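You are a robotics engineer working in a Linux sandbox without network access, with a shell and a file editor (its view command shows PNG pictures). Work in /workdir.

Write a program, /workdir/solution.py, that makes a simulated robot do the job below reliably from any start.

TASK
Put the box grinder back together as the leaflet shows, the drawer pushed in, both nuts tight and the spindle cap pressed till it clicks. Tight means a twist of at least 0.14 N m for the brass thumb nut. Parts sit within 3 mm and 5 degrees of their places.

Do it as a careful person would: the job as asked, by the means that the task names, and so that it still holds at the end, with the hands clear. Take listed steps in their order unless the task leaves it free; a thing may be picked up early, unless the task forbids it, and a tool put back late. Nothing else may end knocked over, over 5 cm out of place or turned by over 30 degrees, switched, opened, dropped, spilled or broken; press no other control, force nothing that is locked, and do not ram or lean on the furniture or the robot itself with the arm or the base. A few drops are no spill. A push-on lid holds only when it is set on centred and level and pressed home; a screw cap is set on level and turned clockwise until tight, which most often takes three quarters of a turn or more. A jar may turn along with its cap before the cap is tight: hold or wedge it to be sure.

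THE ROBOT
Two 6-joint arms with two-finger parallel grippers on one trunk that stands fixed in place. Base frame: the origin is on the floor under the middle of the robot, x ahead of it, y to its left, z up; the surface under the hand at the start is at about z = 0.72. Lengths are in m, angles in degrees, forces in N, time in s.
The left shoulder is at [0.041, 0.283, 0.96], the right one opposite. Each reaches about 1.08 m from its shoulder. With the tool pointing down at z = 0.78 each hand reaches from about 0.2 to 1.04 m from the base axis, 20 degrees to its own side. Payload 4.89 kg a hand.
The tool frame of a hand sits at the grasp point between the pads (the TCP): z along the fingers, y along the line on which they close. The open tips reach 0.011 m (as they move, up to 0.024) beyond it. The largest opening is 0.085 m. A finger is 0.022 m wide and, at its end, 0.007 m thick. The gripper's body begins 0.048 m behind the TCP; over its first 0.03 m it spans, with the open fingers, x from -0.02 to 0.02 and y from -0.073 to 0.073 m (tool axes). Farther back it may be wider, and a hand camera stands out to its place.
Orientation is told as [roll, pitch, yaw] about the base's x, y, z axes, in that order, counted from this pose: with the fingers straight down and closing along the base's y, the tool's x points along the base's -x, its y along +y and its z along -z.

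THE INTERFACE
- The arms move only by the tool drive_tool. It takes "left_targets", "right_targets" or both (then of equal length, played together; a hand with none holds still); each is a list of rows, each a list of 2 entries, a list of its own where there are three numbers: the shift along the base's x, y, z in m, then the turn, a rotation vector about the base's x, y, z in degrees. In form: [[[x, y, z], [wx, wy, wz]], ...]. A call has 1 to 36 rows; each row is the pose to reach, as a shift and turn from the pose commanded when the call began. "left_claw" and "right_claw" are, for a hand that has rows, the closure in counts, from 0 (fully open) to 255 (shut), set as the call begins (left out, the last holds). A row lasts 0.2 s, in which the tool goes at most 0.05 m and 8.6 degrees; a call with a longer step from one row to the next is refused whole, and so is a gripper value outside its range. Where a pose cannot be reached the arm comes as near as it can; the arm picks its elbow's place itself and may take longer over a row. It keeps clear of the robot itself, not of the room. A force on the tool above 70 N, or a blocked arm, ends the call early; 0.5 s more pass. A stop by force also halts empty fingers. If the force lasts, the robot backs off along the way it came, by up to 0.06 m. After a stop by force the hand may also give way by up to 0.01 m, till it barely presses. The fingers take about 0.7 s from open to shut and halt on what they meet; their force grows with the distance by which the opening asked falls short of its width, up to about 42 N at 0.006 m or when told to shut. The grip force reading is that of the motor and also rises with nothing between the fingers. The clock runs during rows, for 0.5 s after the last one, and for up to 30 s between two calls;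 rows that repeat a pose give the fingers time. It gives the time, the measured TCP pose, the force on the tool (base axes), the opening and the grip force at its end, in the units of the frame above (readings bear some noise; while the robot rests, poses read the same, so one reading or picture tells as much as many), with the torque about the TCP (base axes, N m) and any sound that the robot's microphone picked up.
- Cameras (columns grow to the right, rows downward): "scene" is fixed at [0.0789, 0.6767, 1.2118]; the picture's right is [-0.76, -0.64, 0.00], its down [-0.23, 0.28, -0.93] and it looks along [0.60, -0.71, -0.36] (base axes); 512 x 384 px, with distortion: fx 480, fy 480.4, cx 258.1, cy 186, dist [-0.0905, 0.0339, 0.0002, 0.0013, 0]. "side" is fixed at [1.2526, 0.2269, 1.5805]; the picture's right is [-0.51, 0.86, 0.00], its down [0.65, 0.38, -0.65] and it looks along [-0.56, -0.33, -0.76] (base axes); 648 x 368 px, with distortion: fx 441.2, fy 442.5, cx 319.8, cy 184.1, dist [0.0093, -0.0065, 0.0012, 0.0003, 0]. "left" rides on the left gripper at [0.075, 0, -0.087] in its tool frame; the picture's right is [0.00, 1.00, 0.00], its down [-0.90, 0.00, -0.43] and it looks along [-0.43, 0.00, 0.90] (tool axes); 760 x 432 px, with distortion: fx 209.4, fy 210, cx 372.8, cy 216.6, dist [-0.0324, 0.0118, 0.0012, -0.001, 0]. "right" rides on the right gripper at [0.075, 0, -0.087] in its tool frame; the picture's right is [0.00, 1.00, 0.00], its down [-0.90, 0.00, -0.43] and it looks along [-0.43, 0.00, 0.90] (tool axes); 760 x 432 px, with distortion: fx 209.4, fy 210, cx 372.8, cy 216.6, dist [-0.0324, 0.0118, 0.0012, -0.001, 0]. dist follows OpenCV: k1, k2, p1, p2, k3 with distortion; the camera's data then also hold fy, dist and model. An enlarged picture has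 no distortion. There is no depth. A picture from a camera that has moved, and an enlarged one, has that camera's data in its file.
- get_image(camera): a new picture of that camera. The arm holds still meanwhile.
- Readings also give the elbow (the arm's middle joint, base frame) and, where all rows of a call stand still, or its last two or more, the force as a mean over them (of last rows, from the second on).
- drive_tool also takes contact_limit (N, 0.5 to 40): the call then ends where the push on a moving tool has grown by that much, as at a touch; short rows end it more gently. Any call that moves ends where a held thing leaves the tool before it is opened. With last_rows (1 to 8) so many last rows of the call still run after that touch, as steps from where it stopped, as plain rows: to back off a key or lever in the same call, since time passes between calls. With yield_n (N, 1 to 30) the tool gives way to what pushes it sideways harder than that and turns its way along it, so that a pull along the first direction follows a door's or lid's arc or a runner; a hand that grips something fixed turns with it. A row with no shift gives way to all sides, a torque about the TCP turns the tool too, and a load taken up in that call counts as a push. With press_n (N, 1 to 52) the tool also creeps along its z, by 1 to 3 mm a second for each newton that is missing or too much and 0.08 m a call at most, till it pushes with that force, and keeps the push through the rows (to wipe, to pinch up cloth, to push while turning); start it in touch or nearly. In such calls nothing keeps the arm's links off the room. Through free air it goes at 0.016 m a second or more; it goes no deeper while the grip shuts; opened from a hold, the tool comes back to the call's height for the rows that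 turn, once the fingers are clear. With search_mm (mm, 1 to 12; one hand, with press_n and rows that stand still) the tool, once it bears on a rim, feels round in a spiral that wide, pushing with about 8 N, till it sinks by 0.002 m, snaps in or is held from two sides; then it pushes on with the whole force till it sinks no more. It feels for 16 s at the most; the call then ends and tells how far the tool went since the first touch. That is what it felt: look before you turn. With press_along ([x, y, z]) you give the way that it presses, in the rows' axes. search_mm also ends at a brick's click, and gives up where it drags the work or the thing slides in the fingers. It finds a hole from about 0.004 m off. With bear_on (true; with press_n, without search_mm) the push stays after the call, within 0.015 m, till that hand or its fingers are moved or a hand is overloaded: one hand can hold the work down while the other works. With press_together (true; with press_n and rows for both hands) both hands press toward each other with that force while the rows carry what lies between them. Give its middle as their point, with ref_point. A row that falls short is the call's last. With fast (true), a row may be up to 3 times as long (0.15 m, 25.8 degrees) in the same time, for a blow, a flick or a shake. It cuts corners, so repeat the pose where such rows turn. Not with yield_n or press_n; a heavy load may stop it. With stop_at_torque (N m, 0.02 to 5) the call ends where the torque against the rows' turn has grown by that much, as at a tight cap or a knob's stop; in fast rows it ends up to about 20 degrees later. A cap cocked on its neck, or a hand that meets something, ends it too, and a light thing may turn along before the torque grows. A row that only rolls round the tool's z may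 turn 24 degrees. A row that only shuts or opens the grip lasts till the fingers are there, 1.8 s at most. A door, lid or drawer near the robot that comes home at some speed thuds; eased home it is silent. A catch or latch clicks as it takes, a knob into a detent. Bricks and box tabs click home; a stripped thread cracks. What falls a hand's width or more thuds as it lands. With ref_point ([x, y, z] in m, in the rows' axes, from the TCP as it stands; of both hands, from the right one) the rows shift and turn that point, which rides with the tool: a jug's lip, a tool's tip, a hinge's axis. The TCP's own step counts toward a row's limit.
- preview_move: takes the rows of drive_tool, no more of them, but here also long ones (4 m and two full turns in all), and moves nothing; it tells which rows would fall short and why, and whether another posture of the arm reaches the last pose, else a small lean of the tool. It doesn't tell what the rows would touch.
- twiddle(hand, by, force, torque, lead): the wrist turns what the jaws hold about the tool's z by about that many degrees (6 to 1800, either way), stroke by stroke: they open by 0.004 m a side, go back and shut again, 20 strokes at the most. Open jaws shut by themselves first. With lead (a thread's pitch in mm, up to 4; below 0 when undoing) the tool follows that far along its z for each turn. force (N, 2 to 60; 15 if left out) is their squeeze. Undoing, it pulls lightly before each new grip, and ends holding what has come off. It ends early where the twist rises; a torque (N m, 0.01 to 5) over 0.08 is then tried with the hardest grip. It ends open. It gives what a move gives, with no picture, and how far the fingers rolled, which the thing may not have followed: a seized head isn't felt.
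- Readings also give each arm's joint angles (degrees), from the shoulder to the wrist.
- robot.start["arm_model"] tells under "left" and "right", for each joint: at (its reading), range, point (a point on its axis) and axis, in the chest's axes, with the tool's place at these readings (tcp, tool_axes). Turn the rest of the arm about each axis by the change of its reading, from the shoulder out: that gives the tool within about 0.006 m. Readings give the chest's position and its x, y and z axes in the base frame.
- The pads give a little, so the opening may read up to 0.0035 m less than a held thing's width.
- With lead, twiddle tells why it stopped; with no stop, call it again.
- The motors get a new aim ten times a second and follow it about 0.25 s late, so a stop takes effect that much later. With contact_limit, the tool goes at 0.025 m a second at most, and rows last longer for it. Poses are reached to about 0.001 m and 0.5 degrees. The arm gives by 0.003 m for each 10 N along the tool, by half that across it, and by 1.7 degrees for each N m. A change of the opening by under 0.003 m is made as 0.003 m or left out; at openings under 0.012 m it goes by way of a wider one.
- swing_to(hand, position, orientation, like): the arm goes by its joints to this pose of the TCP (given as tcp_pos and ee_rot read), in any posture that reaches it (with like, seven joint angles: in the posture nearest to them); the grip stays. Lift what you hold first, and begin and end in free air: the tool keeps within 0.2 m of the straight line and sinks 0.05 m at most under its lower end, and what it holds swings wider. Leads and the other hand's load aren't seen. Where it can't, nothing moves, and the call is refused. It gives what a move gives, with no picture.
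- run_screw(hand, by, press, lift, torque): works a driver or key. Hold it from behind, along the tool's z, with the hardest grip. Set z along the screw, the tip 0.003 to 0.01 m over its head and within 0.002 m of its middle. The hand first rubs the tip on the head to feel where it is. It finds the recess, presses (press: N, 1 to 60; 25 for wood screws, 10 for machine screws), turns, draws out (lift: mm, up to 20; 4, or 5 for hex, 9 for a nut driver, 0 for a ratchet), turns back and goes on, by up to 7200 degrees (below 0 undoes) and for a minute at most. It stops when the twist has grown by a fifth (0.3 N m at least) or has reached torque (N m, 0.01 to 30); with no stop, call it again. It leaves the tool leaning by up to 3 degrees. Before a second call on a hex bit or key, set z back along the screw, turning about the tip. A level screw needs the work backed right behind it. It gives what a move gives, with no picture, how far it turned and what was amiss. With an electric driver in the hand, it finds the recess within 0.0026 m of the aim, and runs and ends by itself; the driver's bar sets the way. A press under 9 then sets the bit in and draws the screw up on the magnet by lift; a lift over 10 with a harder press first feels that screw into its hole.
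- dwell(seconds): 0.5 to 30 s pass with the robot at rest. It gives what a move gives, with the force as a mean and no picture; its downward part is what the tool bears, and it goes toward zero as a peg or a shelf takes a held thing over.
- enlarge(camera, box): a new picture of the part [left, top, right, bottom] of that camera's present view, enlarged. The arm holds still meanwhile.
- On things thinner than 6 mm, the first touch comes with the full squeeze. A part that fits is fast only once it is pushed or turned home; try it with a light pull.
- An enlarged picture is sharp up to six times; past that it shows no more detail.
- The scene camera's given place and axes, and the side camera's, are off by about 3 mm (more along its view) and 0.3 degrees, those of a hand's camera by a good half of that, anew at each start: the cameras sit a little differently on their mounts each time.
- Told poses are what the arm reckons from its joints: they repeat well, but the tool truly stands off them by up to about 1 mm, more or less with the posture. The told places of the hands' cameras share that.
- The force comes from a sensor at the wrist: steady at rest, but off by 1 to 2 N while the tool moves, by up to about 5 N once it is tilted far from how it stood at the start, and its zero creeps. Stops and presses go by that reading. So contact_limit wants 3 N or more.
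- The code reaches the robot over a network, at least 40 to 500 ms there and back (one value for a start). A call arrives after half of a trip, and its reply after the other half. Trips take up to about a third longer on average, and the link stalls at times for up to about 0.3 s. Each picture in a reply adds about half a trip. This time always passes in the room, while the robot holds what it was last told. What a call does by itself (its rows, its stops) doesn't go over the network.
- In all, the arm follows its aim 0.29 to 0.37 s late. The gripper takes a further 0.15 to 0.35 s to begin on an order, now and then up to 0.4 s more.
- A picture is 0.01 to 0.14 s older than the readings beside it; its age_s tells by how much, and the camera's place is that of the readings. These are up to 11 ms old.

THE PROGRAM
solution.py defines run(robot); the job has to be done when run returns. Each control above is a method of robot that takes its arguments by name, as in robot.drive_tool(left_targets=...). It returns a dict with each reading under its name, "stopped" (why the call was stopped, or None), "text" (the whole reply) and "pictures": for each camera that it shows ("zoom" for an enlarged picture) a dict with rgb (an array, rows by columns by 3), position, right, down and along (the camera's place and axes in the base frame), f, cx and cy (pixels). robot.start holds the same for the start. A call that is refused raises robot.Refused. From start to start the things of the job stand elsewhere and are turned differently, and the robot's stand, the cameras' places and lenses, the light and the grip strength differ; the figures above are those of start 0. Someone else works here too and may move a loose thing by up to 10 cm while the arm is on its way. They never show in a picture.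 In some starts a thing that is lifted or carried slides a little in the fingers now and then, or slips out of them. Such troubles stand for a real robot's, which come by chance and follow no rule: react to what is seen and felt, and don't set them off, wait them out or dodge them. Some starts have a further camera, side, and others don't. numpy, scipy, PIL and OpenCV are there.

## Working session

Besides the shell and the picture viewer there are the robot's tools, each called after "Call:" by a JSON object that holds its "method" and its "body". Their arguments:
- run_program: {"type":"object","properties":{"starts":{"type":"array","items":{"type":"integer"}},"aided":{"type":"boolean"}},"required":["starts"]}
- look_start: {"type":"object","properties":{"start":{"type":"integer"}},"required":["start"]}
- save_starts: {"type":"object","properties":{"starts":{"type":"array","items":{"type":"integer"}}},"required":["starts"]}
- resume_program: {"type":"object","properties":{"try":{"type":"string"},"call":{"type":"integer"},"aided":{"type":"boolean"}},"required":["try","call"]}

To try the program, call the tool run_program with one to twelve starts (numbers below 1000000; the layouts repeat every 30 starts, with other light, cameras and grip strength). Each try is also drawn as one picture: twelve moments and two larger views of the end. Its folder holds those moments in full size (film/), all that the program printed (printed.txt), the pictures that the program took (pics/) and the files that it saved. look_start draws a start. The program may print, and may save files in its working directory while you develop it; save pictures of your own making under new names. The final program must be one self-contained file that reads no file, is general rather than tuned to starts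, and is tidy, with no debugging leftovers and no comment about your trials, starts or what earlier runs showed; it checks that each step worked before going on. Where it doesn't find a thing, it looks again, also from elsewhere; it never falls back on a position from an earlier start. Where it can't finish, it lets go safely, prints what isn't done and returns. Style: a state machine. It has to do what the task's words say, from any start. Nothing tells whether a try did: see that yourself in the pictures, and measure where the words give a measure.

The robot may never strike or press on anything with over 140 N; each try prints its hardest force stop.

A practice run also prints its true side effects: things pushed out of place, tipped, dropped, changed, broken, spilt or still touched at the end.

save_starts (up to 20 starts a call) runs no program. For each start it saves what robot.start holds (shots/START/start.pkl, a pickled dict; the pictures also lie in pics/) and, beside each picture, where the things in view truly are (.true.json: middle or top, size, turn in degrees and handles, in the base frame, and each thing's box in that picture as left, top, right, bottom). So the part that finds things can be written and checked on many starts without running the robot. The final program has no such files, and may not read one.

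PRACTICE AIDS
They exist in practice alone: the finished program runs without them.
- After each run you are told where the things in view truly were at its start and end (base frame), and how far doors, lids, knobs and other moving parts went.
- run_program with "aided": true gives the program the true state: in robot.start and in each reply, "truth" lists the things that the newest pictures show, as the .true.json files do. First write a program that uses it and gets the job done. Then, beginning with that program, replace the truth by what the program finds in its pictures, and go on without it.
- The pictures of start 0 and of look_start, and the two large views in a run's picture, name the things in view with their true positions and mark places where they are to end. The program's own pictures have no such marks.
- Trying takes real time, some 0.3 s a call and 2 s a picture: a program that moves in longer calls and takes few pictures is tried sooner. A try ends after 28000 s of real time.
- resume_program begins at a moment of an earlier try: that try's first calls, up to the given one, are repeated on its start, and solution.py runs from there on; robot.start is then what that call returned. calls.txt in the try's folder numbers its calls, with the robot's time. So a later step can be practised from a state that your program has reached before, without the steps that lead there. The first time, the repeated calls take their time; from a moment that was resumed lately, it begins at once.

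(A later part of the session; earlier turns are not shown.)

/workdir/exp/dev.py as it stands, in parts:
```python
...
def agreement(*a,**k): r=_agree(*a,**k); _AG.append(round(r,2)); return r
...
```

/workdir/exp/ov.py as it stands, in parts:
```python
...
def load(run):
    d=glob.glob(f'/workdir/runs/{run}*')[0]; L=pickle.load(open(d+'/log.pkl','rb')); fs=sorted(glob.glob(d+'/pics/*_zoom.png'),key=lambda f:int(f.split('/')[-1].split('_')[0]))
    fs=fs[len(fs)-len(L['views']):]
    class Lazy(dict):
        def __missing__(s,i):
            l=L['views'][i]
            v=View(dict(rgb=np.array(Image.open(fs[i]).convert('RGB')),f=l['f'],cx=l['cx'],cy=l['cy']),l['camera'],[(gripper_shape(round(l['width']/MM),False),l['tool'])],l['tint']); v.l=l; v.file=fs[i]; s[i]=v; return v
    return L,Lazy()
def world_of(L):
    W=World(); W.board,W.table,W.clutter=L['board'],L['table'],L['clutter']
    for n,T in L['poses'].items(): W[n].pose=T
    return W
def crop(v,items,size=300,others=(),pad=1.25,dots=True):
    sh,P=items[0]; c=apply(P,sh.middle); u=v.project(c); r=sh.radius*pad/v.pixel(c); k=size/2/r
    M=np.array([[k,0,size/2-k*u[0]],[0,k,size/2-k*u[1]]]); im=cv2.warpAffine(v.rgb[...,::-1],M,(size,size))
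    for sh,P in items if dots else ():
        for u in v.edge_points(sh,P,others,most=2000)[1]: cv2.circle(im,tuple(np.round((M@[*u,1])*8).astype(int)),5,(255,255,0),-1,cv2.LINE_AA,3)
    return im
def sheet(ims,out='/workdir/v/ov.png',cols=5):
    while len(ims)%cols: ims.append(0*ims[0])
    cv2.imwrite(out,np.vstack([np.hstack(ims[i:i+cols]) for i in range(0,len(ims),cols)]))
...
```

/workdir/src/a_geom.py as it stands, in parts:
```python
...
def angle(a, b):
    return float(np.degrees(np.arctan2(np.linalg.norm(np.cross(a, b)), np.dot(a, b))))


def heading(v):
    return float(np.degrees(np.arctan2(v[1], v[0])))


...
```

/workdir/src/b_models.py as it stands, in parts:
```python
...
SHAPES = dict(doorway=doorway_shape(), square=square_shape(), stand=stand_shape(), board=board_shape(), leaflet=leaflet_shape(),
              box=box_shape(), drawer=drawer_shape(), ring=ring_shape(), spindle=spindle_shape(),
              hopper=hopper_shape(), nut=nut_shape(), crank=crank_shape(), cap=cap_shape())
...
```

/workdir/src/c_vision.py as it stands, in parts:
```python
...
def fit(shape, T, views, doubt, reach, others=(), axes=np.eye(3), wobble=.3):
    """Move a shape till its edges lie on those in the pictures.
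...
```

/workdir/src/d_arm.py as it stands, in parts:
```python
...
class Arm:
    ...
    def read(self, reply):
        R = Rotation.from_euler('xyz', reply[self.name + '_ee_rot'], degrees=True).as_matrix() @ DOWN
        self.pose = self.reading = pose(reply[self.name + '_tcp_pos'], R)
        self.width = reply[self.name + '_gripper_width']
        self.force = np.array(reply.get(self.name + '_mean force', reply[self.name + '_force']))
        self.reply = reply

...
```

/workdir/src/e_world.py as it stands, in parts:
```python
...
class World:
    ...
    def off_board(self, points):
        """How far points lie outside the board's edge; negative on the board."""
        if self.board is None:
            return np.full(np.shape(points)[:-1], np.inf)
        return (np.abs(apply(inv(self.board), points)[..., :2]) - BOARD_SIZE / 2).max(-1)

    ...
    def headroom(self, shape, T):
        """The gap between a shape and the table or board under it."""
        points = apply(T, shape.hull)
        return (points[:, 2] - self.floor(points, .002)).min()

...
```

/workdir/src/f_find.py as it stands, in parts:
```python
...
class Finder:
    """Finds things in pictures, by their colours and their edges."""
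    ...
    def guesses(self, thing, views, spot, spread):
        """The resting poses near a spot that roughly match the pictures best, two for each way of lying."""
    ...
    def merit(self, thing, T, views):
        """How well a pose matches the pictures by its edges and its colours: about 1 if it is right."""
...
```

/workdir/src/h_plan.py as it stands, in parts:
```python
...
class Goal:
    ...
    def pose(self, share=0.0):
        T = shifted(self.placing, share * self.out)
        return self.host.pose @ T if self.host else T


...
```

```bash
cd /workdir && for s in 61 63 66 70 71 73 74 80; do echo == $s; grep -E "placed|pressed|heard" runs/028_start$s/log.txt | grep -E "nut|cap|crank|pressed|heard" | cut -c1-210; grep -c stroke runs/028_start$s/log.txt; done; grep -A34 -m1 "## fasten first nut" runs/028_start71/log.txt | cut -c1-220
```

```text
== 61
[485s c230 v77] placed first nut (47.9 48.2 82.2 y-165.3 t0.0)
[626s c286 v88] placed second nut (-48.1 -48.1 81.9 y-149.8 t0.9)
[680s c321 v105] placed crank (1.6 0.4 121.7 y45.4 t0.8)
[724s c344 v112]     drive_tool {'press_n': 40} | heard: snap
[724s c344 v112] pressed d[ 1.22  0.78 -3.06] r[ 0.23 -1.11 -0.19] [-3.83 -1.65 33.15]
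[732s c352 v116] placed cap (1.2 0.7 137.4 y-149.7 t1.2)
30
== 63
[435s c203 v71] placed first nut (-47.9 -48.0 81.7 y15.1 t0.3)
[583s c260 v82] placed second nut (48.0 48.2 81.8 y30.0 t0.1)
[640s c291 v95] placed crank (-1.1 0.0 122.2 y-8.5 t2.0)
[684s c314 v102]     drive_tool {'press_n': 40} | heard: snap
[684s c314 v102] pressed d[ 0.16  0.21 -2.94] r[ 0.23 -0.87 -0.01] [-6.64 -3.94 33.82]
[698s c323 v106] placed cap (-0.2 0.3 137.8 y21.3 t0.2)
30
== 66
[560s c260 v89] placed first nut (48.0 47.9 81.7 y45.0 t0.1)
[713s c329 v103] placed second nut (-48.0 -48.1 81.4 y44.8 t1.0)
[784s c377 v120] placed crank (1.0 0.2 120.9 y-24.7 t2.2)
[839s c410 v127]     drive_tool {'press_n': 40} | heard: snap
[839s c410 v127] pressed d[ 0.18  1.06 -2.88] r[ 0.41 -0.75  0.33] [-6.29 -0.64 33.77]
[848s c418 v131] placed cap (0.9 0.2 136.8 y50.2 t0.9)
30
== 70
[451s c242 v82] placed first nut (48.5 47.6 81.2 y-15.1 t0.1)
[684s c356 v110] placed second nut (-47.8 -48.2 81.2 y-75.2 t0.1)
[725s c384 v123] placed crank (-0.9 0.6 121.6 y8.4 t1.0)
[785s c420 v130]     drive_tool {'press_n': 40} | heard: snap
[785s c420 v130] pressed d[ 0.57 -0.22 -2.36] r[ 0.2  -0.81 -0.1 ] [-2.94 -2.74 33.18]
[792s c428 v134] placed cap (0.4 0.2 137.2 y-21.5 t0.4)
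30
== 71
[421s c208 v71] placed first nut (48.4 48.4 82.5 y104.9 t0.8)
[552s c265 v82] placed second nut (-48.0 -48.2 81.7 y104.8 t0.6)
[610s c307 v95] placed crank (0.3 0.1 121.3 y-48.1 t0.8)
[656s c338 v102]     drive_tool {'press_n': 40} | heard: snap
[656s c338 v102] pressed d[ 0.53  0.85 -3.44] r[ 0.11 -0.95  0.11] [-3.7  -1.6  32.83]
[670s c347 v106] placed cap (0.4 1.3 138.1 y116.7 t0.9)
30
== 73
[389s c208 v71] placed first nut (47.8 48.3 81.3 y105.0 t0.1)
[523s c267 v82] placed second nut (-48.7 -47.7 81.2 y89.9 t0.1)
[609s c320 v104] placed crank (-0.4 -1.3 121.8 y58.2 t1.6)
[814s c442 v165]     drive_tool {'press_n': 40} | heard: snap
[814s c442 v165] pressed d[ 0.38  0.98 -2.32] r[ 0.05 -0.65  0.07] [-3.69 -1.82 33.59]
[822s c450 v169] placed cap (-0.3 -0.7 137.0 y118.5 t0.3)
30
== 74
[430s c213 v71] placed first nut (-48.0 -48.0 81.4 y-74.9 t0.1)
[573s c270 v82] placed second nut (48.3 48.2 81.6 y-75.1 t0.4)
[643s c312 v95] placed crank (-0.7 1.2 122.4 y-54.0 t0.4)
[706s c348 v102]     drive_tool {'press_n': 40} | heard: snap
[706s c348 v102] pressed d[ 0.43  0.4  -2.48] r[ 0.02 -0.54 -0.31] [-6.9  -3.33 34.14]
[719s c357 v106] placed cap (0.7 -0.2 136.9 y-69.0 t0.3)
30
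== 80
[224s c120 v44]     drive_tool {} | heard: thud / stopped in row 7 (right hand): the held thing left the tool
[302s c165 v57]     drive_tool {} | heard: thud / stopped in row 8 (left hand): the held thing left the tool
[495s c254 v81] placed first nut (-48.2 -48.4 80.9 y-150.0 t0.2)
[630s c311 v92] placed second nut (47.9 48.3 81.9 y-164.9 t0.8)
[668s c330 v100]     drive_tool {} | heard: thud / stopped in row 5 (right hand): the held thing left the tool
[788s c400 v130] placed crank (1.2 -0.2 122.0 y-36.2 t0.4)
[892s c469 v155]     drive_tool {'press_n': 40} | heard: snap
[892s c469 v155] pressed d[ 0.74  0.29 -2.55] r[ 0.08 -0.6  -0.02] [-4.93 -2.21 34.37]
[900s c477 v159] placed cap (-0.5 0.3 138.9 y-156.7 t0.6)
30
[314s c170 v67] ## fasten first nut
[319s c172 v67] stroke -80.0 80.0 0 [ 0.  -1.2 -0.6] 0.0213
[326s c174 v67] stroke -80.0 80.0 0 [-0.3  0.2 -0.9] 0.0221
[332s c176 v67] stroke -80.0 80.0 0 [ 0.9 -0.6 -0.8] 0.0216
[339s c178 v67] stroke -80.0 80.0 0 [-1.  -0.5 -1.5] 0.0213
[346s c180 v67] stroke -80.0 80.0 0 [ 0.8  0.3 -0.8] 0.0221
[352s c182 v67] stroke -80.0 80.0 0 [ 0.4 -0.7 -0.5] 0.0216
[359s c184 v67] stroke -80.0 80.0 0 [ 0.5 -1.3 -0.5] 0.0213
[366s c186 v67]       TRUE brass thumb nut [843. -18. 820.] 30.0 0
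[366s c186 v67]       TRUE brass thumb nut [ 685. -234.  736.] 38.0 0
[366s c186 v67] stroke -80.0 80.0 0 [-0.5 -0.2 -2.3] 0.0221
[374s c188 v67] stroke -80.0 80.0 0 [ 0.8 -0.5 -0.8] 0.0221
[381s c190 v67] stroke -80.0 80.0 0 [ 1.1 -0.1 -0.8] 0.0213
[387s c192 v67] stroke -80.0 80.0 0 [ 0.4 -0.5 -0.7] 0.0221
[394s c194 v67] stroke -80.0 80.0 0 [ 1.3 -0.6 -0.8] 0.0221
[400s c196 v67] stroke -80.0 80.0 0 [ 0.5 -0.6 -0.6] 0.0213
[406s c198 v67]     drive_tool {'stop_at_torque': 0.2, 'right_claw': 254} | stopped in row 9 (right hand): the torque grew by the amount asked
[406s c198 v67] stroke -80.0 80.0 1 [ 0.1 -0.3 -0.4] 0.0216
[411s c200 v67]     drive_tool {'stop_at_torque': 0.2, 'right_claw': 254} | stopped in row 4 (right hand): the torque grew by the amount asked
[411s c200 v67] stroke -80.0 80.0 2 [ 0.2  0.1 -0.1] 0.0213
[414s c202 v67] ## verify first nut
[418s c205 v69]   refit box False 0.0 d[0. 0. 0.] r[0. 0. 0.]
[421s c208 v71]   refit box True 0.91 d[ 0.66 -0.55 -0.22] r[ 0.07 -0.11 -0.09]
[421s c208 v71]   refit first nut True 0.92 (48.4 48.4 82.5 y104.9 t0.8)
[421s c208 v71] placed first nut (48.4 48.4 82.5 y104.9 t0.8)
[421s c208 v71] ## choose first nut
[427s c212 v73]   search second nut 1.03 (684.4 -233.8 729.0 y-0.0 t0.1)
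[427s c212 v73] ## pick second nut
[427s c212 v73]   pick right 0 c0.0 lean 0 tilt 0 (684.4 -233.8 728.9 y10.1 t0.0)
[431s c214 v74]   refit second nut True 0.95 d[-0.29  0.22 -0.12] r[-0.24  0.08  0.  ]
[438s c218 v74] ## carry second nut
[438s c219 v75]   grip second nut [0.91, 0.91] d[-0.09  0.    0.2 ] r[ 0.01  0.3  -0.  ] w22.1
[438s c219 v75]   place seat (-48.0 -48.0 81.5 y105.0 t0.0) c0.0
[440s c221 v76]   refit box True 0.89 d[-0.51  0.08 -0.1 ] r[-0.12  0.22  0.16]
[443s c222 v76] ## insert second nut
```

```bash
cd /workdir && cat src/f_find.py; sed -n 222,229p runs/028_start73/log.txt | cut -c1-150;  sed -n 248,262p runs/028_start73/log.txt | cut -c1-150; python3 exp/ov.py 028_start73 'search' cap 250
```

```text
# ---------------------------------------------------------------- finding things

CELL = .004
SEED_STUFF = dict(box=[WALNUT], hopper=[GREEN], drawer=[PINE, WALNUT], ring=[WHITE], spindle=[WHITE, STEEL],
                  stand=[PINE], nut=[BRASS], cap=[BLACK], crank=[PINE, STEEL])


class Finder:
    """Finds things in pictures, by their colours and their edges."""

    def __init__(self, world):
        self.world = world

    def evidence(self, view, uv, logs):
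        """For each material, how much more these pixels look like it than like the bare table or board."""
        likeness = view.likeness(logs)
        on_board = self.world.off_board(view.on_plane(uv, self.world.table + BOARD_HEIGHT)) < -.003
        return likeness - np.where(on_board, likeness[..., GREY], likeness[..., PINE])[..., None]

    @staticmethod
    def cells(lo, hi, height):
        x, y = np.meshgrid(np.arange(lo[0], hi[0], CELL), np.arange(lo[1], hi[1], CELL), indexing='ij')
        return np.stack([x, y, 0 * x + height], -1)

    @staticmethod
    def mosaic(views, cells, measure, others=()):
        """A measure of the pictures, averaged over those that show each cell."""
        total = count = 0
        for view in views:
            uv = view.project(cells)
            seen = view.within(uv) * sample(view.uncovered(others), uv)
            total, count = total + seen * measure(view, uv), count + seen
        return (total / np.maximum(count, 1)).astype(np.float32)

    # ------------------------------------------------------------ the surroundings

    @staticmethod
    def sheet(cells, found, size, open_behind):
        """The pose of the rectangle that best covers the cells where something was found."""
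        n = int(np.hypot(*size) / 2 / CELL) + 10
        kernel_cells = np.mgrid[-n:n + 1, -n:n + 1, :1][..., 0].transpose(1, 2, 0) * CELL
        best = []
        for yaw in range(-45, 46, 2):
            q = (kernel_cells @ turn(yaw * Z))[..., :2]
            out = (np.abs(q) - np.array(size) / 2).max(-1)
            kernel = 1. * (out < 0) * (out > -.04) - 1. * (out > 0) * (out < .03) * (q[..., 0] < (size[0] / 2 if open_behind else 1))
            match = cv2.filter2D(found, -1, (kernel / np.abs(kernel).sum()).astype(np.float32), borderType=cv2.BORDER_CONSTANT)
            best.append((match.max(), yaw, cells.reshape(-1, 3)[match.argmax()]))
        match, yaw, place = max(best, key=first)
        return pose(place, turn(yaw * Z)) if match > .12 else None

    def surroundings(self, views):
        """Find the board, the leaflet and the cloth; tells whether the board was seen."""
        world, level = self.world, (10, 10, 3, .01, .01, 2)
        cells = self.cells((.3, -.8), (1.25, .8), world.table + BOARD_HEIGHT)
        grey = self.mosaic(views, cells, lambda view, uv: (view.likeness(sample(view.log, uv))[..., GREY] > .15) - .4)
        board = self.sheet(cells, grey, BOARD_SIZE, False)
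        if board is None:
            return False
        world.board = fit(SHAPES['board'], board, views, level, 10, wobble=1)
        world.table = world.board[2, 3] - BOARD_HEIGHT
        cells[..., 2] = world.table
        pale = self.mosaic(views, cells, lambda view, uv: view.looks_pale(sample(view.log, uv)) - .4)
        strip = self.sheet(cells, np.where(world.off_board(cells) < WORK_MARGIN, pale, -.4), (.05, .42), True)
        if strip is not None:
            leaflet = strip @ pose(-.025 * X, turn(26.8 * Y))
            world['leaflet'].pose = fit(SHAPES['leaflet'], leaflet, views, (10, 10, .1, .01, .01, 2), 10, wobble=1)
        cloth = []
        for height in np.arange(.01, .115, .02):
            layer = cells[::3, ::3] + height * Z
            blue = self.mosaic(views, layer, lambda view, uv: view.likeness(sample(view.log, uv))[..., BLUE] > .1)
            cloth.append(layer[cv2.morphologyEx(blue, cv2.MORPH_OPEN, np.ones((3, 3))) > .7])
        cloth = np.vstack(cloth)
        world.clutter = cloth[(world.off_board(cloth) > 0) & (world.off_board(cloth) < WORK_MARGIN)]
        return True

    # ------------------------------------------------------------ the parts

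    def seeds(self, thing, views, around, spread, most):
        """Places where something of the thing's size and colours shows."""
        world, shape = self.world, thing.shape
        height = world.table + BOARD_HEIGHT / 2 + dict(spindle=.012, box=.05).get(thing.kind, shape.middle[2])
        cells = self.cells(around[:2] - spread, around[:2] + spread, height)

        def measure(view, uv):
            blur = max(.5, CELL / 3 / view.pixel(around))
            logs = cv2.GaussianBlur(view.log, (0, 0), blur)
            colour = self.evidence(view, uv, sample(logs, uv))[..., SEED_STUFF[thing.kind]].max(-1)
            edges = np.clip(np.linalg.norm(view.log - cv2.GaussianBlur(view.log, (0, 0), 1.5 * blur), axis=2) / .08 - .3, 0, 1)
            edges = sample(cv2.GaussianBlur(edges, (0, 0), blur), uv)
            edges *= np.abs(world.off_board(view.on_plane(uv, world.table + BOARD_HEIGHT)) + .001) > .008
            return np.maximum(colour, 0) + edges * (.8 if thing.kind in ('drawer', 'crank') else .2)

        found = self.mosaic(views, cells, measure, world.solids([thing])) * (world.off_board(cells) < .22)
        size = dict(spindle=.008, crank=.018).get(thing.kind, .42 * shape.radius) / CELL
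        found = cv2.GaussianBlur(found, (0, 0), size) - .7 * cv2.GaussianBlur(found, (0, 0), 2.5 * size)
        peaks = np.argwhere((found == cv2.dilate(found, np.ones((int(4 * size) | 1,) * 2))) & (found > max(.02, .3 * found.max())))
        return [cells[i, j] for i, j in sorted(peaks, key=lambda ij: -found[tuple(ij)])[:most]]

    def matcher(self, thing, views, spot, spread, pixel):
        """A function that tells which of many shifts of a pose matches the pictures best, at a coarse scale."""
        shape, others, tables = thing.shape, self.world.solids([thing]), []
        for view in views:
            half = int((spread + 1.3 * shape.radius) / pixel * 1.3)
            zoom = pixel / view.pixel(spot)
            uv = view.project(spot) + np.mgrid[-half:half + 1, -half:half + 1].T * zoom
            logs = sample(cv2.GaussianBlur(view.log, (0, 0), .4 * zoom), uv)
            inside = view.within(uv, 2 * zoom)[..., None]
            tables.append((view, uv[0, 0], zoom, (edge_maps(logs) - .3) * inside, self.evidence(view, uv, logs) * inside))

        def best(T, shifts):
            score = 0
            for view, corner, zoom, edges, evidence in tables:
                points, _, normals = view.edge_points(shape, T, others, 220)
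                face, stuff = shape.face(apply(inv(T), view.eye))
                for table, at, layer, weight in ((edges, points, edge_bins(normals), 1 / 80),
                                                 (evidence, apply(T, face), stuff, .5 / shape.bulk)):
                    uv = np.clip((view.project(at + shifts[:, None]) - corner) / zoom + .5, 0, len(table) - 1).astype(int)
                    score = score + weight * table[uv[..., 1], uv[..., 0], layer].sum(1)
            return score.max(), shifted(T, shifts[score.argmax()])
        return best

    def guesses(self, thing, views, spot, spread):
        """The resting poses near a spot that roughly match the pictures best, two for each way of lying."""
        world, shape = self.world, thing.shape
        pixel = np.clip(shape.radius / 24, .7 * MM, 2.2 * MM)
        n = int(spread / 2 / pixel) + 1
        shifts = np.mgrid[-n:n + 1, -n:n + 1, :1].reshape(3, -1).T * 2 * pixel
        shifts = shifts[np.linalg.norm(shifts, axis=1) <= 2 * n * pixel]
        best = self.matcher(thing, views, spot, spread, pixel)
        leans = [np.eye(3)]
        if abs(world.off_board(spot)) < .6 * shape.radius + .005 and thing.kind in ('ring', 'nut', 'cap', 'drawer'):
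            outward = unit([world.off_board(spot + MM * e) - world.off_board(spot) for e in (X, Y, Z)])
            leans += [turn(a * np.cross(Z, outward)) for a in ((9,) if thing.kind == 'drawer' else (12, 24))]
        kept = []
        for up, period in RESTS[thing.kind]:
            found = []
            yaws = np.linspace(0, period, 1 + int(np.radians(period) * shape.radius / 4.5 / pixel), endpoint=False)
            for lean, yaw in itertools.product(leans if abs(up[2]) == 1 else leans[:1], yaws):
                R = lean @ turn(yaw * Z) @ turn_between(unit(up), Z)
                T = world.resting(shape, pose(spot - R @ shape.middle, R))
                found.append(best(T, world.settle(shape, T, shifts)))
            found.sort(key=first, reverse=True)
            apart = [entry for entry in found if turn_size(entry[1], found[0][1]) > (20 if period else 10)]
            kept += found[:1] + apart[:1]
        return [T for score, T in kept if score > .4 * max(kept, key=first)[0]]

    def merit(self, thing, T, views):
        """How well a pose matches the pictures by its edges and its colours: about 1 if it is right."""
        shape, others, scores = thing.shape, self.world.solids([thing]), []
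        for view in views:
            edges = edge_support(shape, T, view, others)
            face, stuff = shape.face(apply(inv(T), view.eye), 32)
            seen = view.sees(apply(T, face), others)
            if len(edges) and seen.any():
                uv = view.project(apply(T, face[seen]))[None]
                colours = self.evidence(view, uv, sample(view.log, uv))[0, np.arange(seen.sum()), stuff[seen]]
                scores.append((edges - .3).sum() / (.4 * min(500, len(shape.lines) + 40)) + colours.sum() / shape.bulk / 8)
        return float(np.mean(scores)) if scores else -1.0

    def search(self, thing, views, spot, spread):
        """The merit of the best pose for a thing near a spot, and that pose."""
        shape, others = thing.shape, self.world.solids([thing])
        probes = spot + .7 * shape.radius * np.array([X, Y, -X, -Y, 0 * Z])
        shown = [(view.sees(probes, others).mean() ** 2 / view.pixel(spot) * unit(view.eye - spot)[2], view) for view in views]
        views = [view for worth, view in sorted(shown, key=first, reverse=True)[:3] if worth > 0]
        found = [(-1.0, pose(spot - shape.middle))]
        for T in self.guesses(thing, views, spot, spread) if views else ():
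            T = fit(shape, T, views, (4, 4, 3, 6, 6, 8), max(3, shape.radius / MM / 9), others, wobble=.5)
            found.append((self.merit(thing, T, views), T))
        return max(found, key=first)

    def candidates(self, thing, views, around, spread, most=4):
        """Likely poses of a thing within some distance of a place, with their merits, the best first."""
        near = (.85 if thing.kind == 'crank' else .6) * thing.shape.radius + .004
        found = [self.search(thing, views, seed, near) for seed in self.seeds(thing, views, around, spread, most)]
        return sorted(found, key=first, reverse=True)

    def slid(self, thing, view, pads):
        """The pose of a held thing that may have sagged or swung between the pads.
        pads: a frame between them, with y along their closing line and z toward the ground."""
        best = self.matcher(thing, [view], thing.middle, .016, np.clip(thing.shape.radius / 40, .4 * MM, 1.2 * MM))
        shifts = np.mgrid[-2:3, :1, -6:17].reshape(3, -1).T * MM @ pads[:3, :3].T
        return max((best(turned(thing.pose, turn(a * pads[:3, 1]), pads[:3, 3]), shifts) for a in range(-42, 43, 3)), key=first)[1]
[609s c320 v104] placed crank (-0.4 -1.3 121.8 y58.2 t1.6)
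[609s c320 v104] ## choose crank
[623s c325 v106]   search cap 0.51 (956.7 -367.9 740.5 y-81.2 t179.7)
[632s c329 v108]   search cap 0.85 (956.5 -368.3 729.3 y0.0 t0.6)
[632s c329 v108]   search cap -1.00 (1044.4 -251.7 724.0 y0.0 t0.0)
[632s c329 v108]   search cap 0.24 (1113.1 -205.5 729.1 y-151.2 t90.1)
[632s c329 v108]   search cap 0.19 (1134.9 -188.5 727.4 y36.5 t87.4)
[632s c329 v108]   cand cap [0.85, 0.24, 0.19, -1.0] (956.5 -368.3 729.3 y0.0 t0.6)
[773s c418 v158] ## recover cap
[776s c419 v158] ## choose cap
[784s c423 v160]   search cap 0.67 (956.8 -367.5 728.3 y0.1 t0.1)
[784s c423 v160] ## pick cap
[784s c423 v160]   pick right 0 c0.0 lean 0 tilt 0 (956.9 -367.5 728.5 y2.0 t0.0)
[788s c425 v161]   refit cap True 0.93 d[ 0.26 -0.28 -0.09] r[ 0.04 -0.07  0.  ]
[795s c429 v161] ## carry cap
[795s c430 v162]   grip cap [0.89, 0.89] d[0.22 0.13 0.08] r[0.02 0.37 0.  ] w17.5
[795s c430 v162]   place seat (-0.2 -1.0 137.0 y118.2 t0.0) c0.0
[798s c432 v163]   refit box True 0.82 d[-0.38 -0.45 -0.08] r[ 0.   -0.4  -0.05]
[800s c433 v163] ## insert cap
[800s c434 v164]   refit box True 0.84 d[0.2  0.49 0.04] r[-0.    0.04  0.09]
[800s c435 v165]   grip cap [0.87, 0.87] d[ 0.07 -0.01  0.04] r[ 0.02  0.26 -0.  ] w17.5
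[805s c437 v165] short cap d[0.62 0.01 0.07] r[ 0.07 -0.2   0.29] [ 0.1 -0.3  3.5]
[808s c439 v165] ## fasten cap
28
```

View /workdir/v/ov.png

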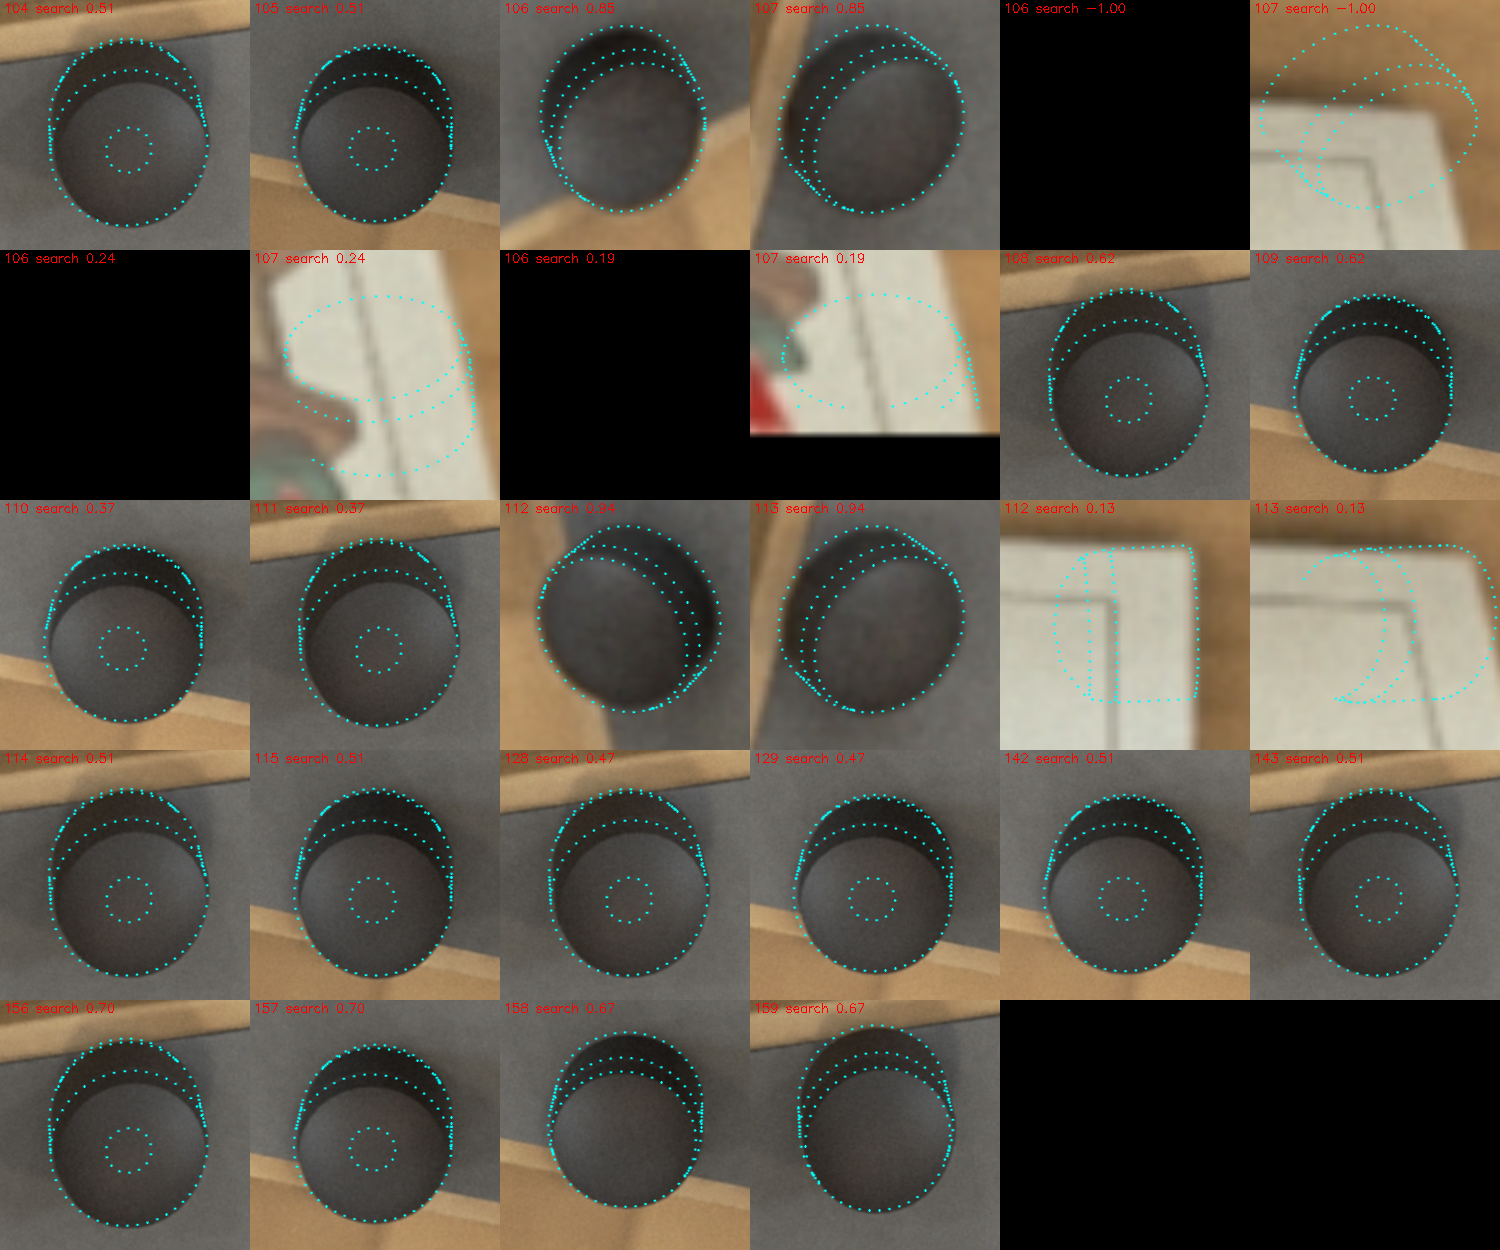

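```bash
cd /workdir && cat src/b_models.py
```

```text
# ---------------------------------------------------------------- the parts of the grinder

WALNUT, PINE, BLACK, STEEL, WHITE, GREEN, BRASS, GREY, BLUE = range(9)

# mean and spread of each material's log(red / green), log(green / blue) and log(green), against the work board's
COLOURS = np.array([[.36, .24, -.15, .05, .06, .35], [.18, .30, .18, .05, .07, .40], [.01, -.01, -.70, .06, .06, .25],
                    [.03, .04, .15, .06, .07, .45], [.01, .03, .65, .05, .06, .25], [-.58, .06, -.3, .22, .09, .50],
                    [.27, .85, -.05, .10, .24, .70], [.00, .00, -.03, .05, .06, .25], [-.28, -.15, -.1, .09, .07, .40]],
                   np.float32)

BOX_FLOOR, BOX_TOP, BOSS_TOP, STUD_TOP = 9.8, 67.0, 76.9, 93.0      # heights above the box's foot, mm
KNOB_END, CAP_HEIGHT = 57.8, 16.2                                   # from the drawer's and the cap's origin, mm
STUD = 48.0                                                         # the studs stand at +-(STUD, STUD)


def box_shape():
    s = Shape(3).block(WALNUT, -61.7, 61.7, -61.7, 61.7, 0, BOX_FLOOR).block(WALNUT, -61.7, 61.7, -61.7, 61.7, 57, BOX_TOP)
    s.block(WALNUT, -36.3, 36.3, 36, 51.7, BOX_FLOOR, 57, edges=False).line((-51.7, 51.7, BOX_FLOOR), (51.7, 51.7, BOX_FLOOR))
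    s.spacing = 2
    for k in (-1, 1):
        s.block(WALNUT, 36.3 * k, 51.7 * k, -51.7, 51.7, BOX_FLOOR, 57, edges=False)
        corners = [(51.7 * k, 51.7), (51.7 * k, -51.7), (36.3 * k, -51.7), (36.3 * k, 0)]
        for a, b in itertools.pairwise(corners):
            s.line((*a, BOX_FLOOR), (*b, BOX_FLOOR))
            s.line((*a, BOX_FLOOR), (*a, 57), (k * np.sign(abs(a[0]) - 44), np.sign(a[1]), 0))
        s.rod(BLACK, 7.9, BOX_TOP, BOSS_TOP, (k * STUD, k * STUD, 0))
        s.lathe(STEEL, [(0, BOSS_TOP), (3, BOSS_TOP), (3, STUD_TOP - 1), (0, STUD_TOP)], (k * STUD, k * STUD, 0), smooth=(2,))
        s.rectangle(-8.8, 8.8, 6.2 * k, 11.8 * k, BOX_TOP)
    s.circle((0, 0, BOX_TOP), 3.15)
    return s.lathe(BLACK, [(20.55, BOX_TOP), (27.85, BOX_TOP), (27.85, BOSS_TOP), (20.55, BOSS_TOP)], gap=15.3).done()


def drawer_shape():
    s = Shape(2.5).block(PINE, -41.7, 41.7, -38.7, -31, 0, 44.2)
    for x0, x1, y0, y1, z1 in ((-35, 35, -31, 55, 4), (-35, -30.5, -31, 55, 39), (30.5, 35, -31, 55, 39),
                               (-35, 35, 50.2, 55, 39), (-35, 35, -31, -26, 39)):
        s.block(PINE, x0, x1, y0, y1, 0, z1, edges=False)
    s.rectangle(-35, 35, -31, 54.9, 39).rectangle(-30.5, 30.5, -26, 50.2, 39)
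    s.rectangle(-30.3, 30.3, -25.8, 50, 4.2).rectangle(-35.1, 35.1, -31, 55.1, .3)
    for k in (-1, 1):
        s.line((35 * k, 55, 0), (35 * k, 55, 39), (k, 1, 0))
    s.spacing = 1.5
    return s.lathe(WALNUT, [(0, 38.7), (4, 38.7), (4, 46.4), (7.9, 46.4), (7.9, 56), (6, 57.8), (0, 57.8)], (0, 0, 23.5), -Y).done()


def ring_shape():
    s = Shape(2).lathe(WHITE, [(12.9, 0), (20, 0), (20, 19.6), (12.9, 19.6)])
    s.spacing = 1
    return s.block(WHITE, 19.3, 26, -4.65, 4.65, 0, 8.9).block(WHITE, -19.3, -26, -4.65, 4.65, 0, 8.9).done()


def spindle_shape():
    s = Shape(1.5).rod(STEEL, 2.5, 0, 9).lathe(WHITE, [(0, 9), (12.1, 9), (12.1, 11.7), (6.5, 28), (0, 28)], smooth=(2,))
    s.lathe(STEEL, [(0, 28), (6.5, 28), (6.5, 49.8), (3.9, 49.8), (3.9, 62), (0, 62)])
    return s.block(STEEL, -2.82, 2.82, -2.82, 2.82, 62, 77).rod(STEEL, 2.35, 77, 86.5).done()


def hopper_shape():
    s = Shape(2.5).lathe(GREEN, [(20.3, 0), (24.2, 0), (24.2, 9), (37.5, 37.4), (34.35, 37.4), (20.3, 9)])
    for k in (-1, 1):
        s.block(GREEN, 22.7 * k, 78.4 * k, -8.9, 8.9, 0, 3.1).block(GREEN, 7 * k, 33.5 * k, -5, 5, 32, 37.4)
    s.spacing = 1.5
    s.circle((68, 0, 3.1), 3.45).circle((-68, 0, 3.1), 3.45)
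    return s.lathe(BRASS, [(4.25, 32), (8.5, 32), (8.5, 43), (4.25, 43)]).done()


def nut_shape():
    return Shape(1.2).lathe(BRASS, [(3.3, 0), (6.8, 0), (6.8, 4), (11, 4.5), (11, 13.5), (10.5, 14), (3.8, 14), (3.3, 13.5)]).done()


def crank_shape():
    s = Shape(1.5).block(STEEL, -8.9, 8.9, -8.9, 8.9, 0, 13.6).block(STEEL, 8.9, 79.9, -5.9, 5.9, 0, 2.7)
    s.rectangle(-3, 3, -3, 3, 13.6).rectangle(-3, 3, -3, 3, 0, up=-1)
    return s.lathe(PINE, [(0, 5.7), (11, 5.7), (11, 27.8), (8, 30.8), (0, 30.8)], (72, 0, 0)).done()


def cap_shape():
    profile = [(2.6, 0), (9, 0), (9, 9.4), (8.4, 12.5), (4.5, 15.4), (0, 16.2), (0, 9), (2.4, 9)]
    return Shape(1.2).lathe(BLACK, profile, smooth=(4, 7)).done()


def doorway_shape():
    """Just those edges of the box that show where its opening is."""
    s = Shape(1.5).block(WALNUT, -36, 36, -50, 0, 0, 1, edges=False)
    for x in (-36.2, 36.2):
        s.line((x, -51.8, BOX_FLOOR + 3), (x, -51.8, 50), -Y).line((x, -48, BOX_FLOOR + .1), (x, -20, BOX_FLOOR + .1))
    return s.done()


def square_shape():
    """The top of the spindle, with its square."""
    s = Shape(.5).block(STEEL, -2.82, 2.82, -2.82, 2.82, 62, 77.3)
    return s.lathe(STEEL, [(0, 77), (2.35, 77), (2.35, 86.1), (1.55, 86.9), (0, 86.9)]).done()


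def stand_shape():
    return Shape(1.5).lathe(PINE, [(2.9, 0), (16, 0), (16, 10), (2.9, 10)]).done()


def board_shape():
    return Shape(6).block(GREY, -150, 150, -310, 310, -9, 0, edges=False).rectangle(-146.5, 146.5, -306.5, 306.5, 0).done()


def leaflet_shape():
    s = Shape(4).block(WHITE, 0, 70, -210, 210, 0, 297, edges=False).block(WHITE, 0, 170, -210, 210, 0, 160, edges=False)
    for a, b in itertools.pairwise([(0, -210, 297), (0, -210, 0), (0, 210, 0), (0, 210, 297)]):
        s.line(a, b, -X)
    return s.done()


SHAPES = dict(doorway=doorway_shape(), square=square_shape(), stand=stand_shape(), board=board_shape(), leaflet=leaflet_shape(),
              box=box_shape(), drawer=drawer_shape(), ring=ring_shape(), spindle=spindle_shape(),
              hopper=hopper_shape(), nut=nut_shape(), crank=crank_shape(), cap=cap_shape())

# the ways in which a part can lie: its direction that points up, and after how many degrees of turning it looks the same
RESTS = dict(box=[(Z, 180)], drawer=[(Z, 360)], hopper=[(Z, 180)], stand=[(Z, 0)],
             ring=[(Z, 180), (-Z, 180), (Y, 360)],
             spindle=[(Z, 0), (X - .13 * Z, 360)],
             nut=[(Z, 0), (-Z, 0), (X, 360), (X + Z, 360)],
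             crank=[(Z, 360), (Y, 360), (-Y, 360), (.23 * X - Z, 360)],
             cap=[(Z, 0), (-Z, 0), (X, 360)])


# ---------------------------------------------------------------- the gripper, in the tool frame

OPEN = .0852
DOWN = np.diag([-1., 1., -1.])


def tip_reach(width):
    """How far the finger tips reach beyond the TCP at this opening."""
    return np.sqrt(.0575 ** 2 - (width / 2 - .0057) ** 2) - .033


@functools.lru_cache(None)
def gripper_shape(width_mm, with_camera=True):
    h, t = width_mm / 2, tip_reach(width_mm * MM) / MM
    s = Shape()
    for k in (-1, 1):
        for x, y0, y1, z0, z1 in ((11, h, h + 7.3, t - 37.5, t), (7.5, h + 7.3, h + 13.5, t - 37.5, t - 7.5),
                                  (14, h, h + 15, t - 56, t - 37.5), (14, h + 15, h + 31, t - 58, t - 43),
                                  (14, h + 10, 44 + .69 * h, t - 72, t - 58), (14, 30, 63 + .24 * h, -95, t - 72),
                                  (20, 5, h + 14, -80, t - 56)):
            s.block(BLACK, -x, x, y0 * k, y1 * k, z0, z1, edges=False)
    s.block(BLACK, -20, 20, -38, 38, -100, -48, edges=False).block(BLACK, -30, 30, -38, 38, -100, -80, edges=False)
    if with_camera:
        s.block(BLACK, -38, 38, -38, 38, -205, -100, edges=False).block(BLACK, -56, -30, -20, 20, -140, -84, edges=False)
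        s.block(BLACK, 38, 100, -18, 18, -126, -84, edges=False)
    return s.done()


def pads_shape(width):
    """The edges of the finger pads that the hand's own camera sees."""
    h, t = width / 2 / MM, tip_reach(width) / MM
    s = Shape(1.5)
    for k in (-1, 1):
        s.block(BLACK, -10, 10, (h + 1) * k, (h + 6) * k, t - 36, t - 4, edges=False)
        for a, b in (((11, 6.77, -36), (11, 6.77, -6)), ((11, 1.66, -36), (11, 1.66, -6)), ((11, 2.1, -37.05), (11, 6.3, -37.05)),
                     ((11, 2.2, -2.87), (11, 6.3, -2.87)), ((-11, .15, -36), (-11, .15, -7)), ((-5, .15, .53), (5, .15, .53)),
                     ((-11, .2, -36.95), (-11, 1.6, -36.95))):
            s.line(*((np.array([a, b]) + [-.35, h, t]) * [1, k, 1]), X)
    return s.done()
```

```bash
cd /workdir && cat > v/q.py <<'EOF'
import sys; sys.argv=['x']
exec(open('exp/ov.py').read().split("if __name__")[0])
L,V=load('028_start73'); W=world_of(L); F=Finder(W); cap=W['cap']
def PS(T): return f'({T[0,3]*1e3:.1f} {T[1,3]*1e3:.1f} {T[2,3]*1e3:.1f} y{heading(T[:3,0]):.1f} t{angle(T[:3,2],Z):.1f})'
spot=np.array([.9565,-.3683,.737]); print(W.off_board(spot),W.table,cap.shape.middle,cap.shape.radius)
ims=[]
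for ids in((104,105),(110,111),(158,159)):
    views=[V[i] for i in ids]
    for T0 in F.guesses(cap,views,spot,.009)+[pose([.9568,-.3676,.729])]:
        T=fit(cap.shape,T0,views,(4,4,3,6,6,8),3,[],wobble=.5)
        print(ids,PS(T0),PS(T),round(F.merit(cap,T,views),2),round(agreement(cap.shape,T,views),2),round(W.headroom(cap.shape,T)*1e3,1))
    ims+=[crop(v,[(cap.shape,T)],250) for v in views]
sheet(ims,cols=6)
EOF
python3 v/q.py
```

```text
-0.010287928772259536 0.7194682364617491 [0.   0.   0.01] 0.011844407963254222
(104, 105) (956.5 -366.9 728.5 y0.0 t0.0) (956.6 -367.9 729.2 y0.0 t0.1) 0.45 0.54 0.7
(104, 105) (956.5 -366.7 730.3 y-0.0 t12.0) (956.6 -367.9 729.3 y-0.1 t0.1) 0.47 0.55 0.8
(104, 105) (956.5 -368.3 743.9 y-81.2 t180.0) (956.7 -367.9 740.5 y-81.2 t179.7) 0.52 0.58 -3.4
(104, 105) (956.5 -368.5 744.5 y-81.0 t168.0) (956.9 -367.6 742.8 y-80.8 t170.9) 0.21 0.42 -1.6
(104, 105) (956.5 -374.6 737.5 y-90.0 t90.0) (956.8 -374.6 736.8 y91.0 t94.2) 0.19 0.38 -1.4
(104, 105) (960.4 -363.0 737.5 y60.0 t90.0) (960.7 -362.7 737.1 y-122.3 t94.3) 0.21 0.39 -1.0
(104, 105) (956.8 -367.6 729.0 y0.0 t0.0) (956.6 -367.9 729.3 y0.0 t0.1) 0.46 0.54 0.8
(110, 111) (956.5 -366.9 728.5 y0.0 t0.0) (956.8 -367.8 729.0 y0.0 t0.1) 0.33 0.48 0.5
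(110, 111) (956.5 -366.7 730.3 y-0.0 t12.0) (956.8 -367.8 729.0 y-0.1 t0.1) 0.34 0.49 0.6
(110, 111) (956.5 -368.3 743.9 y-81.2 t180.0) (956.8 -367.8 740.5 y-81.2 t179.7) 0.38 0.51 -3.4
(110, 111) (956.5 -368.5 744.5 y-81.0 t168.0) (956.8 -367.9 740.4 y-81.2 t178.9) 0.34 0.49 -3.5
(110, 111) (960.4 -363.0 737.5 y60.0 t90.0) (960.4 -362.6 737.0 y60.5 t88.4) 0.17 0.39 -0.5
(110, 111) (956.5 -374.6 737.5 y-90.0 t90.0) (956.7 -374.5 736.6 y89.8 t91.0) 0.16 0.38 -1.1
(110, 111) (956.8 -367.6 729.0 y0.0 t0.0) (956.8 -367.8 729.0 y0.0 t0.1) 0.34 0.49 0.5
(158, 159) (956.5 -366.9 728.5 y0.0 t0.0) (956.8 -367.5 728.2 y0.0 t0.2) 0.65 0.65 -0.3
(158, 159) (956.5 -365.3 730.3 y-0.0 t12.0) (956.8 -367.5 728.3 y0.0 t0.1) 0.67 0.66 -0.2
(158, 159) (956.5 -368.3 743.9 y-81.2 t180.0) (956.9 -367.5 739.4 y-81.2 t179.7) 0.63 0.64 -4.5
(158, 159) (956.5 -367.1 744.5 y-81.0 t168.0) (956.9 -367.0 742.1 y-81.2 t170.3) 0.25 0.43 -2.3
(158, 159) (956.5 -373.2 737.5 y-90.0 t90.0) (957.0 -373.8 735.7 y91.6 t94.3) 0.25 0.4 -2.4
(158, 159) (958.5 -360.9 737.5 y75.0 t90.0) (958.7 -360.8 736.5 y-103.8 t92.6) 0.26 0.41 -1.4
(158, 159) (956.8 -367.6 729.0 y0.0 t0.0) (956.8 -367.5 728.3 y0.0 t0.2) 0.66 0.65 -0.2
```

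```bash
cd /workdir && cat > v/q.py <<'EOF'
import sys; sys.argv=['x']
exec(open('exp/ov.py').read().split("if __name__")[0])
ims=[]
for d in sorted(glob.glob('runs/02[18]_*')):
    L,V=load(d[5:]); n=0
    for t,kind,T,ids,others in L['fits']:
        if kind=='cap' and t.startswith('search') and float(t.split()[1])>.3 and n<(3 if d[-2:] in('49','53') else 1):
            n+=1; im=crop(V[ids[0]],[(SHAPES[kind],T)],210,dots=False); im=np.clip(im*1.8,0,255).astype(np.uint8); cv2.putText(im,f'{d[-2:]} {t} t{angle(T[:3,2],Z):.0f}',(3,12),0,.42,(0,0,255),1); ims.append(im)
    for t,kind,T,ids,others in L['fits']:
        if kind=='cap' and t.startswith('grip') and d[-2:] in('49','53','73','61'):
            im=crop(V[ids[0]],[(SHAPES[kind],T)],210,dots=False); im=np.clip(im*1.8,0,255).astype(np.uint8); cv2.putText(im,f'{d[-2:]} {t}',(3,12),0,.42,(0,0,255),1); ims.append(im)
sheet(ims[:35],cols=7)
EOF
python3 v/q.py
```

```text
(no output)
```

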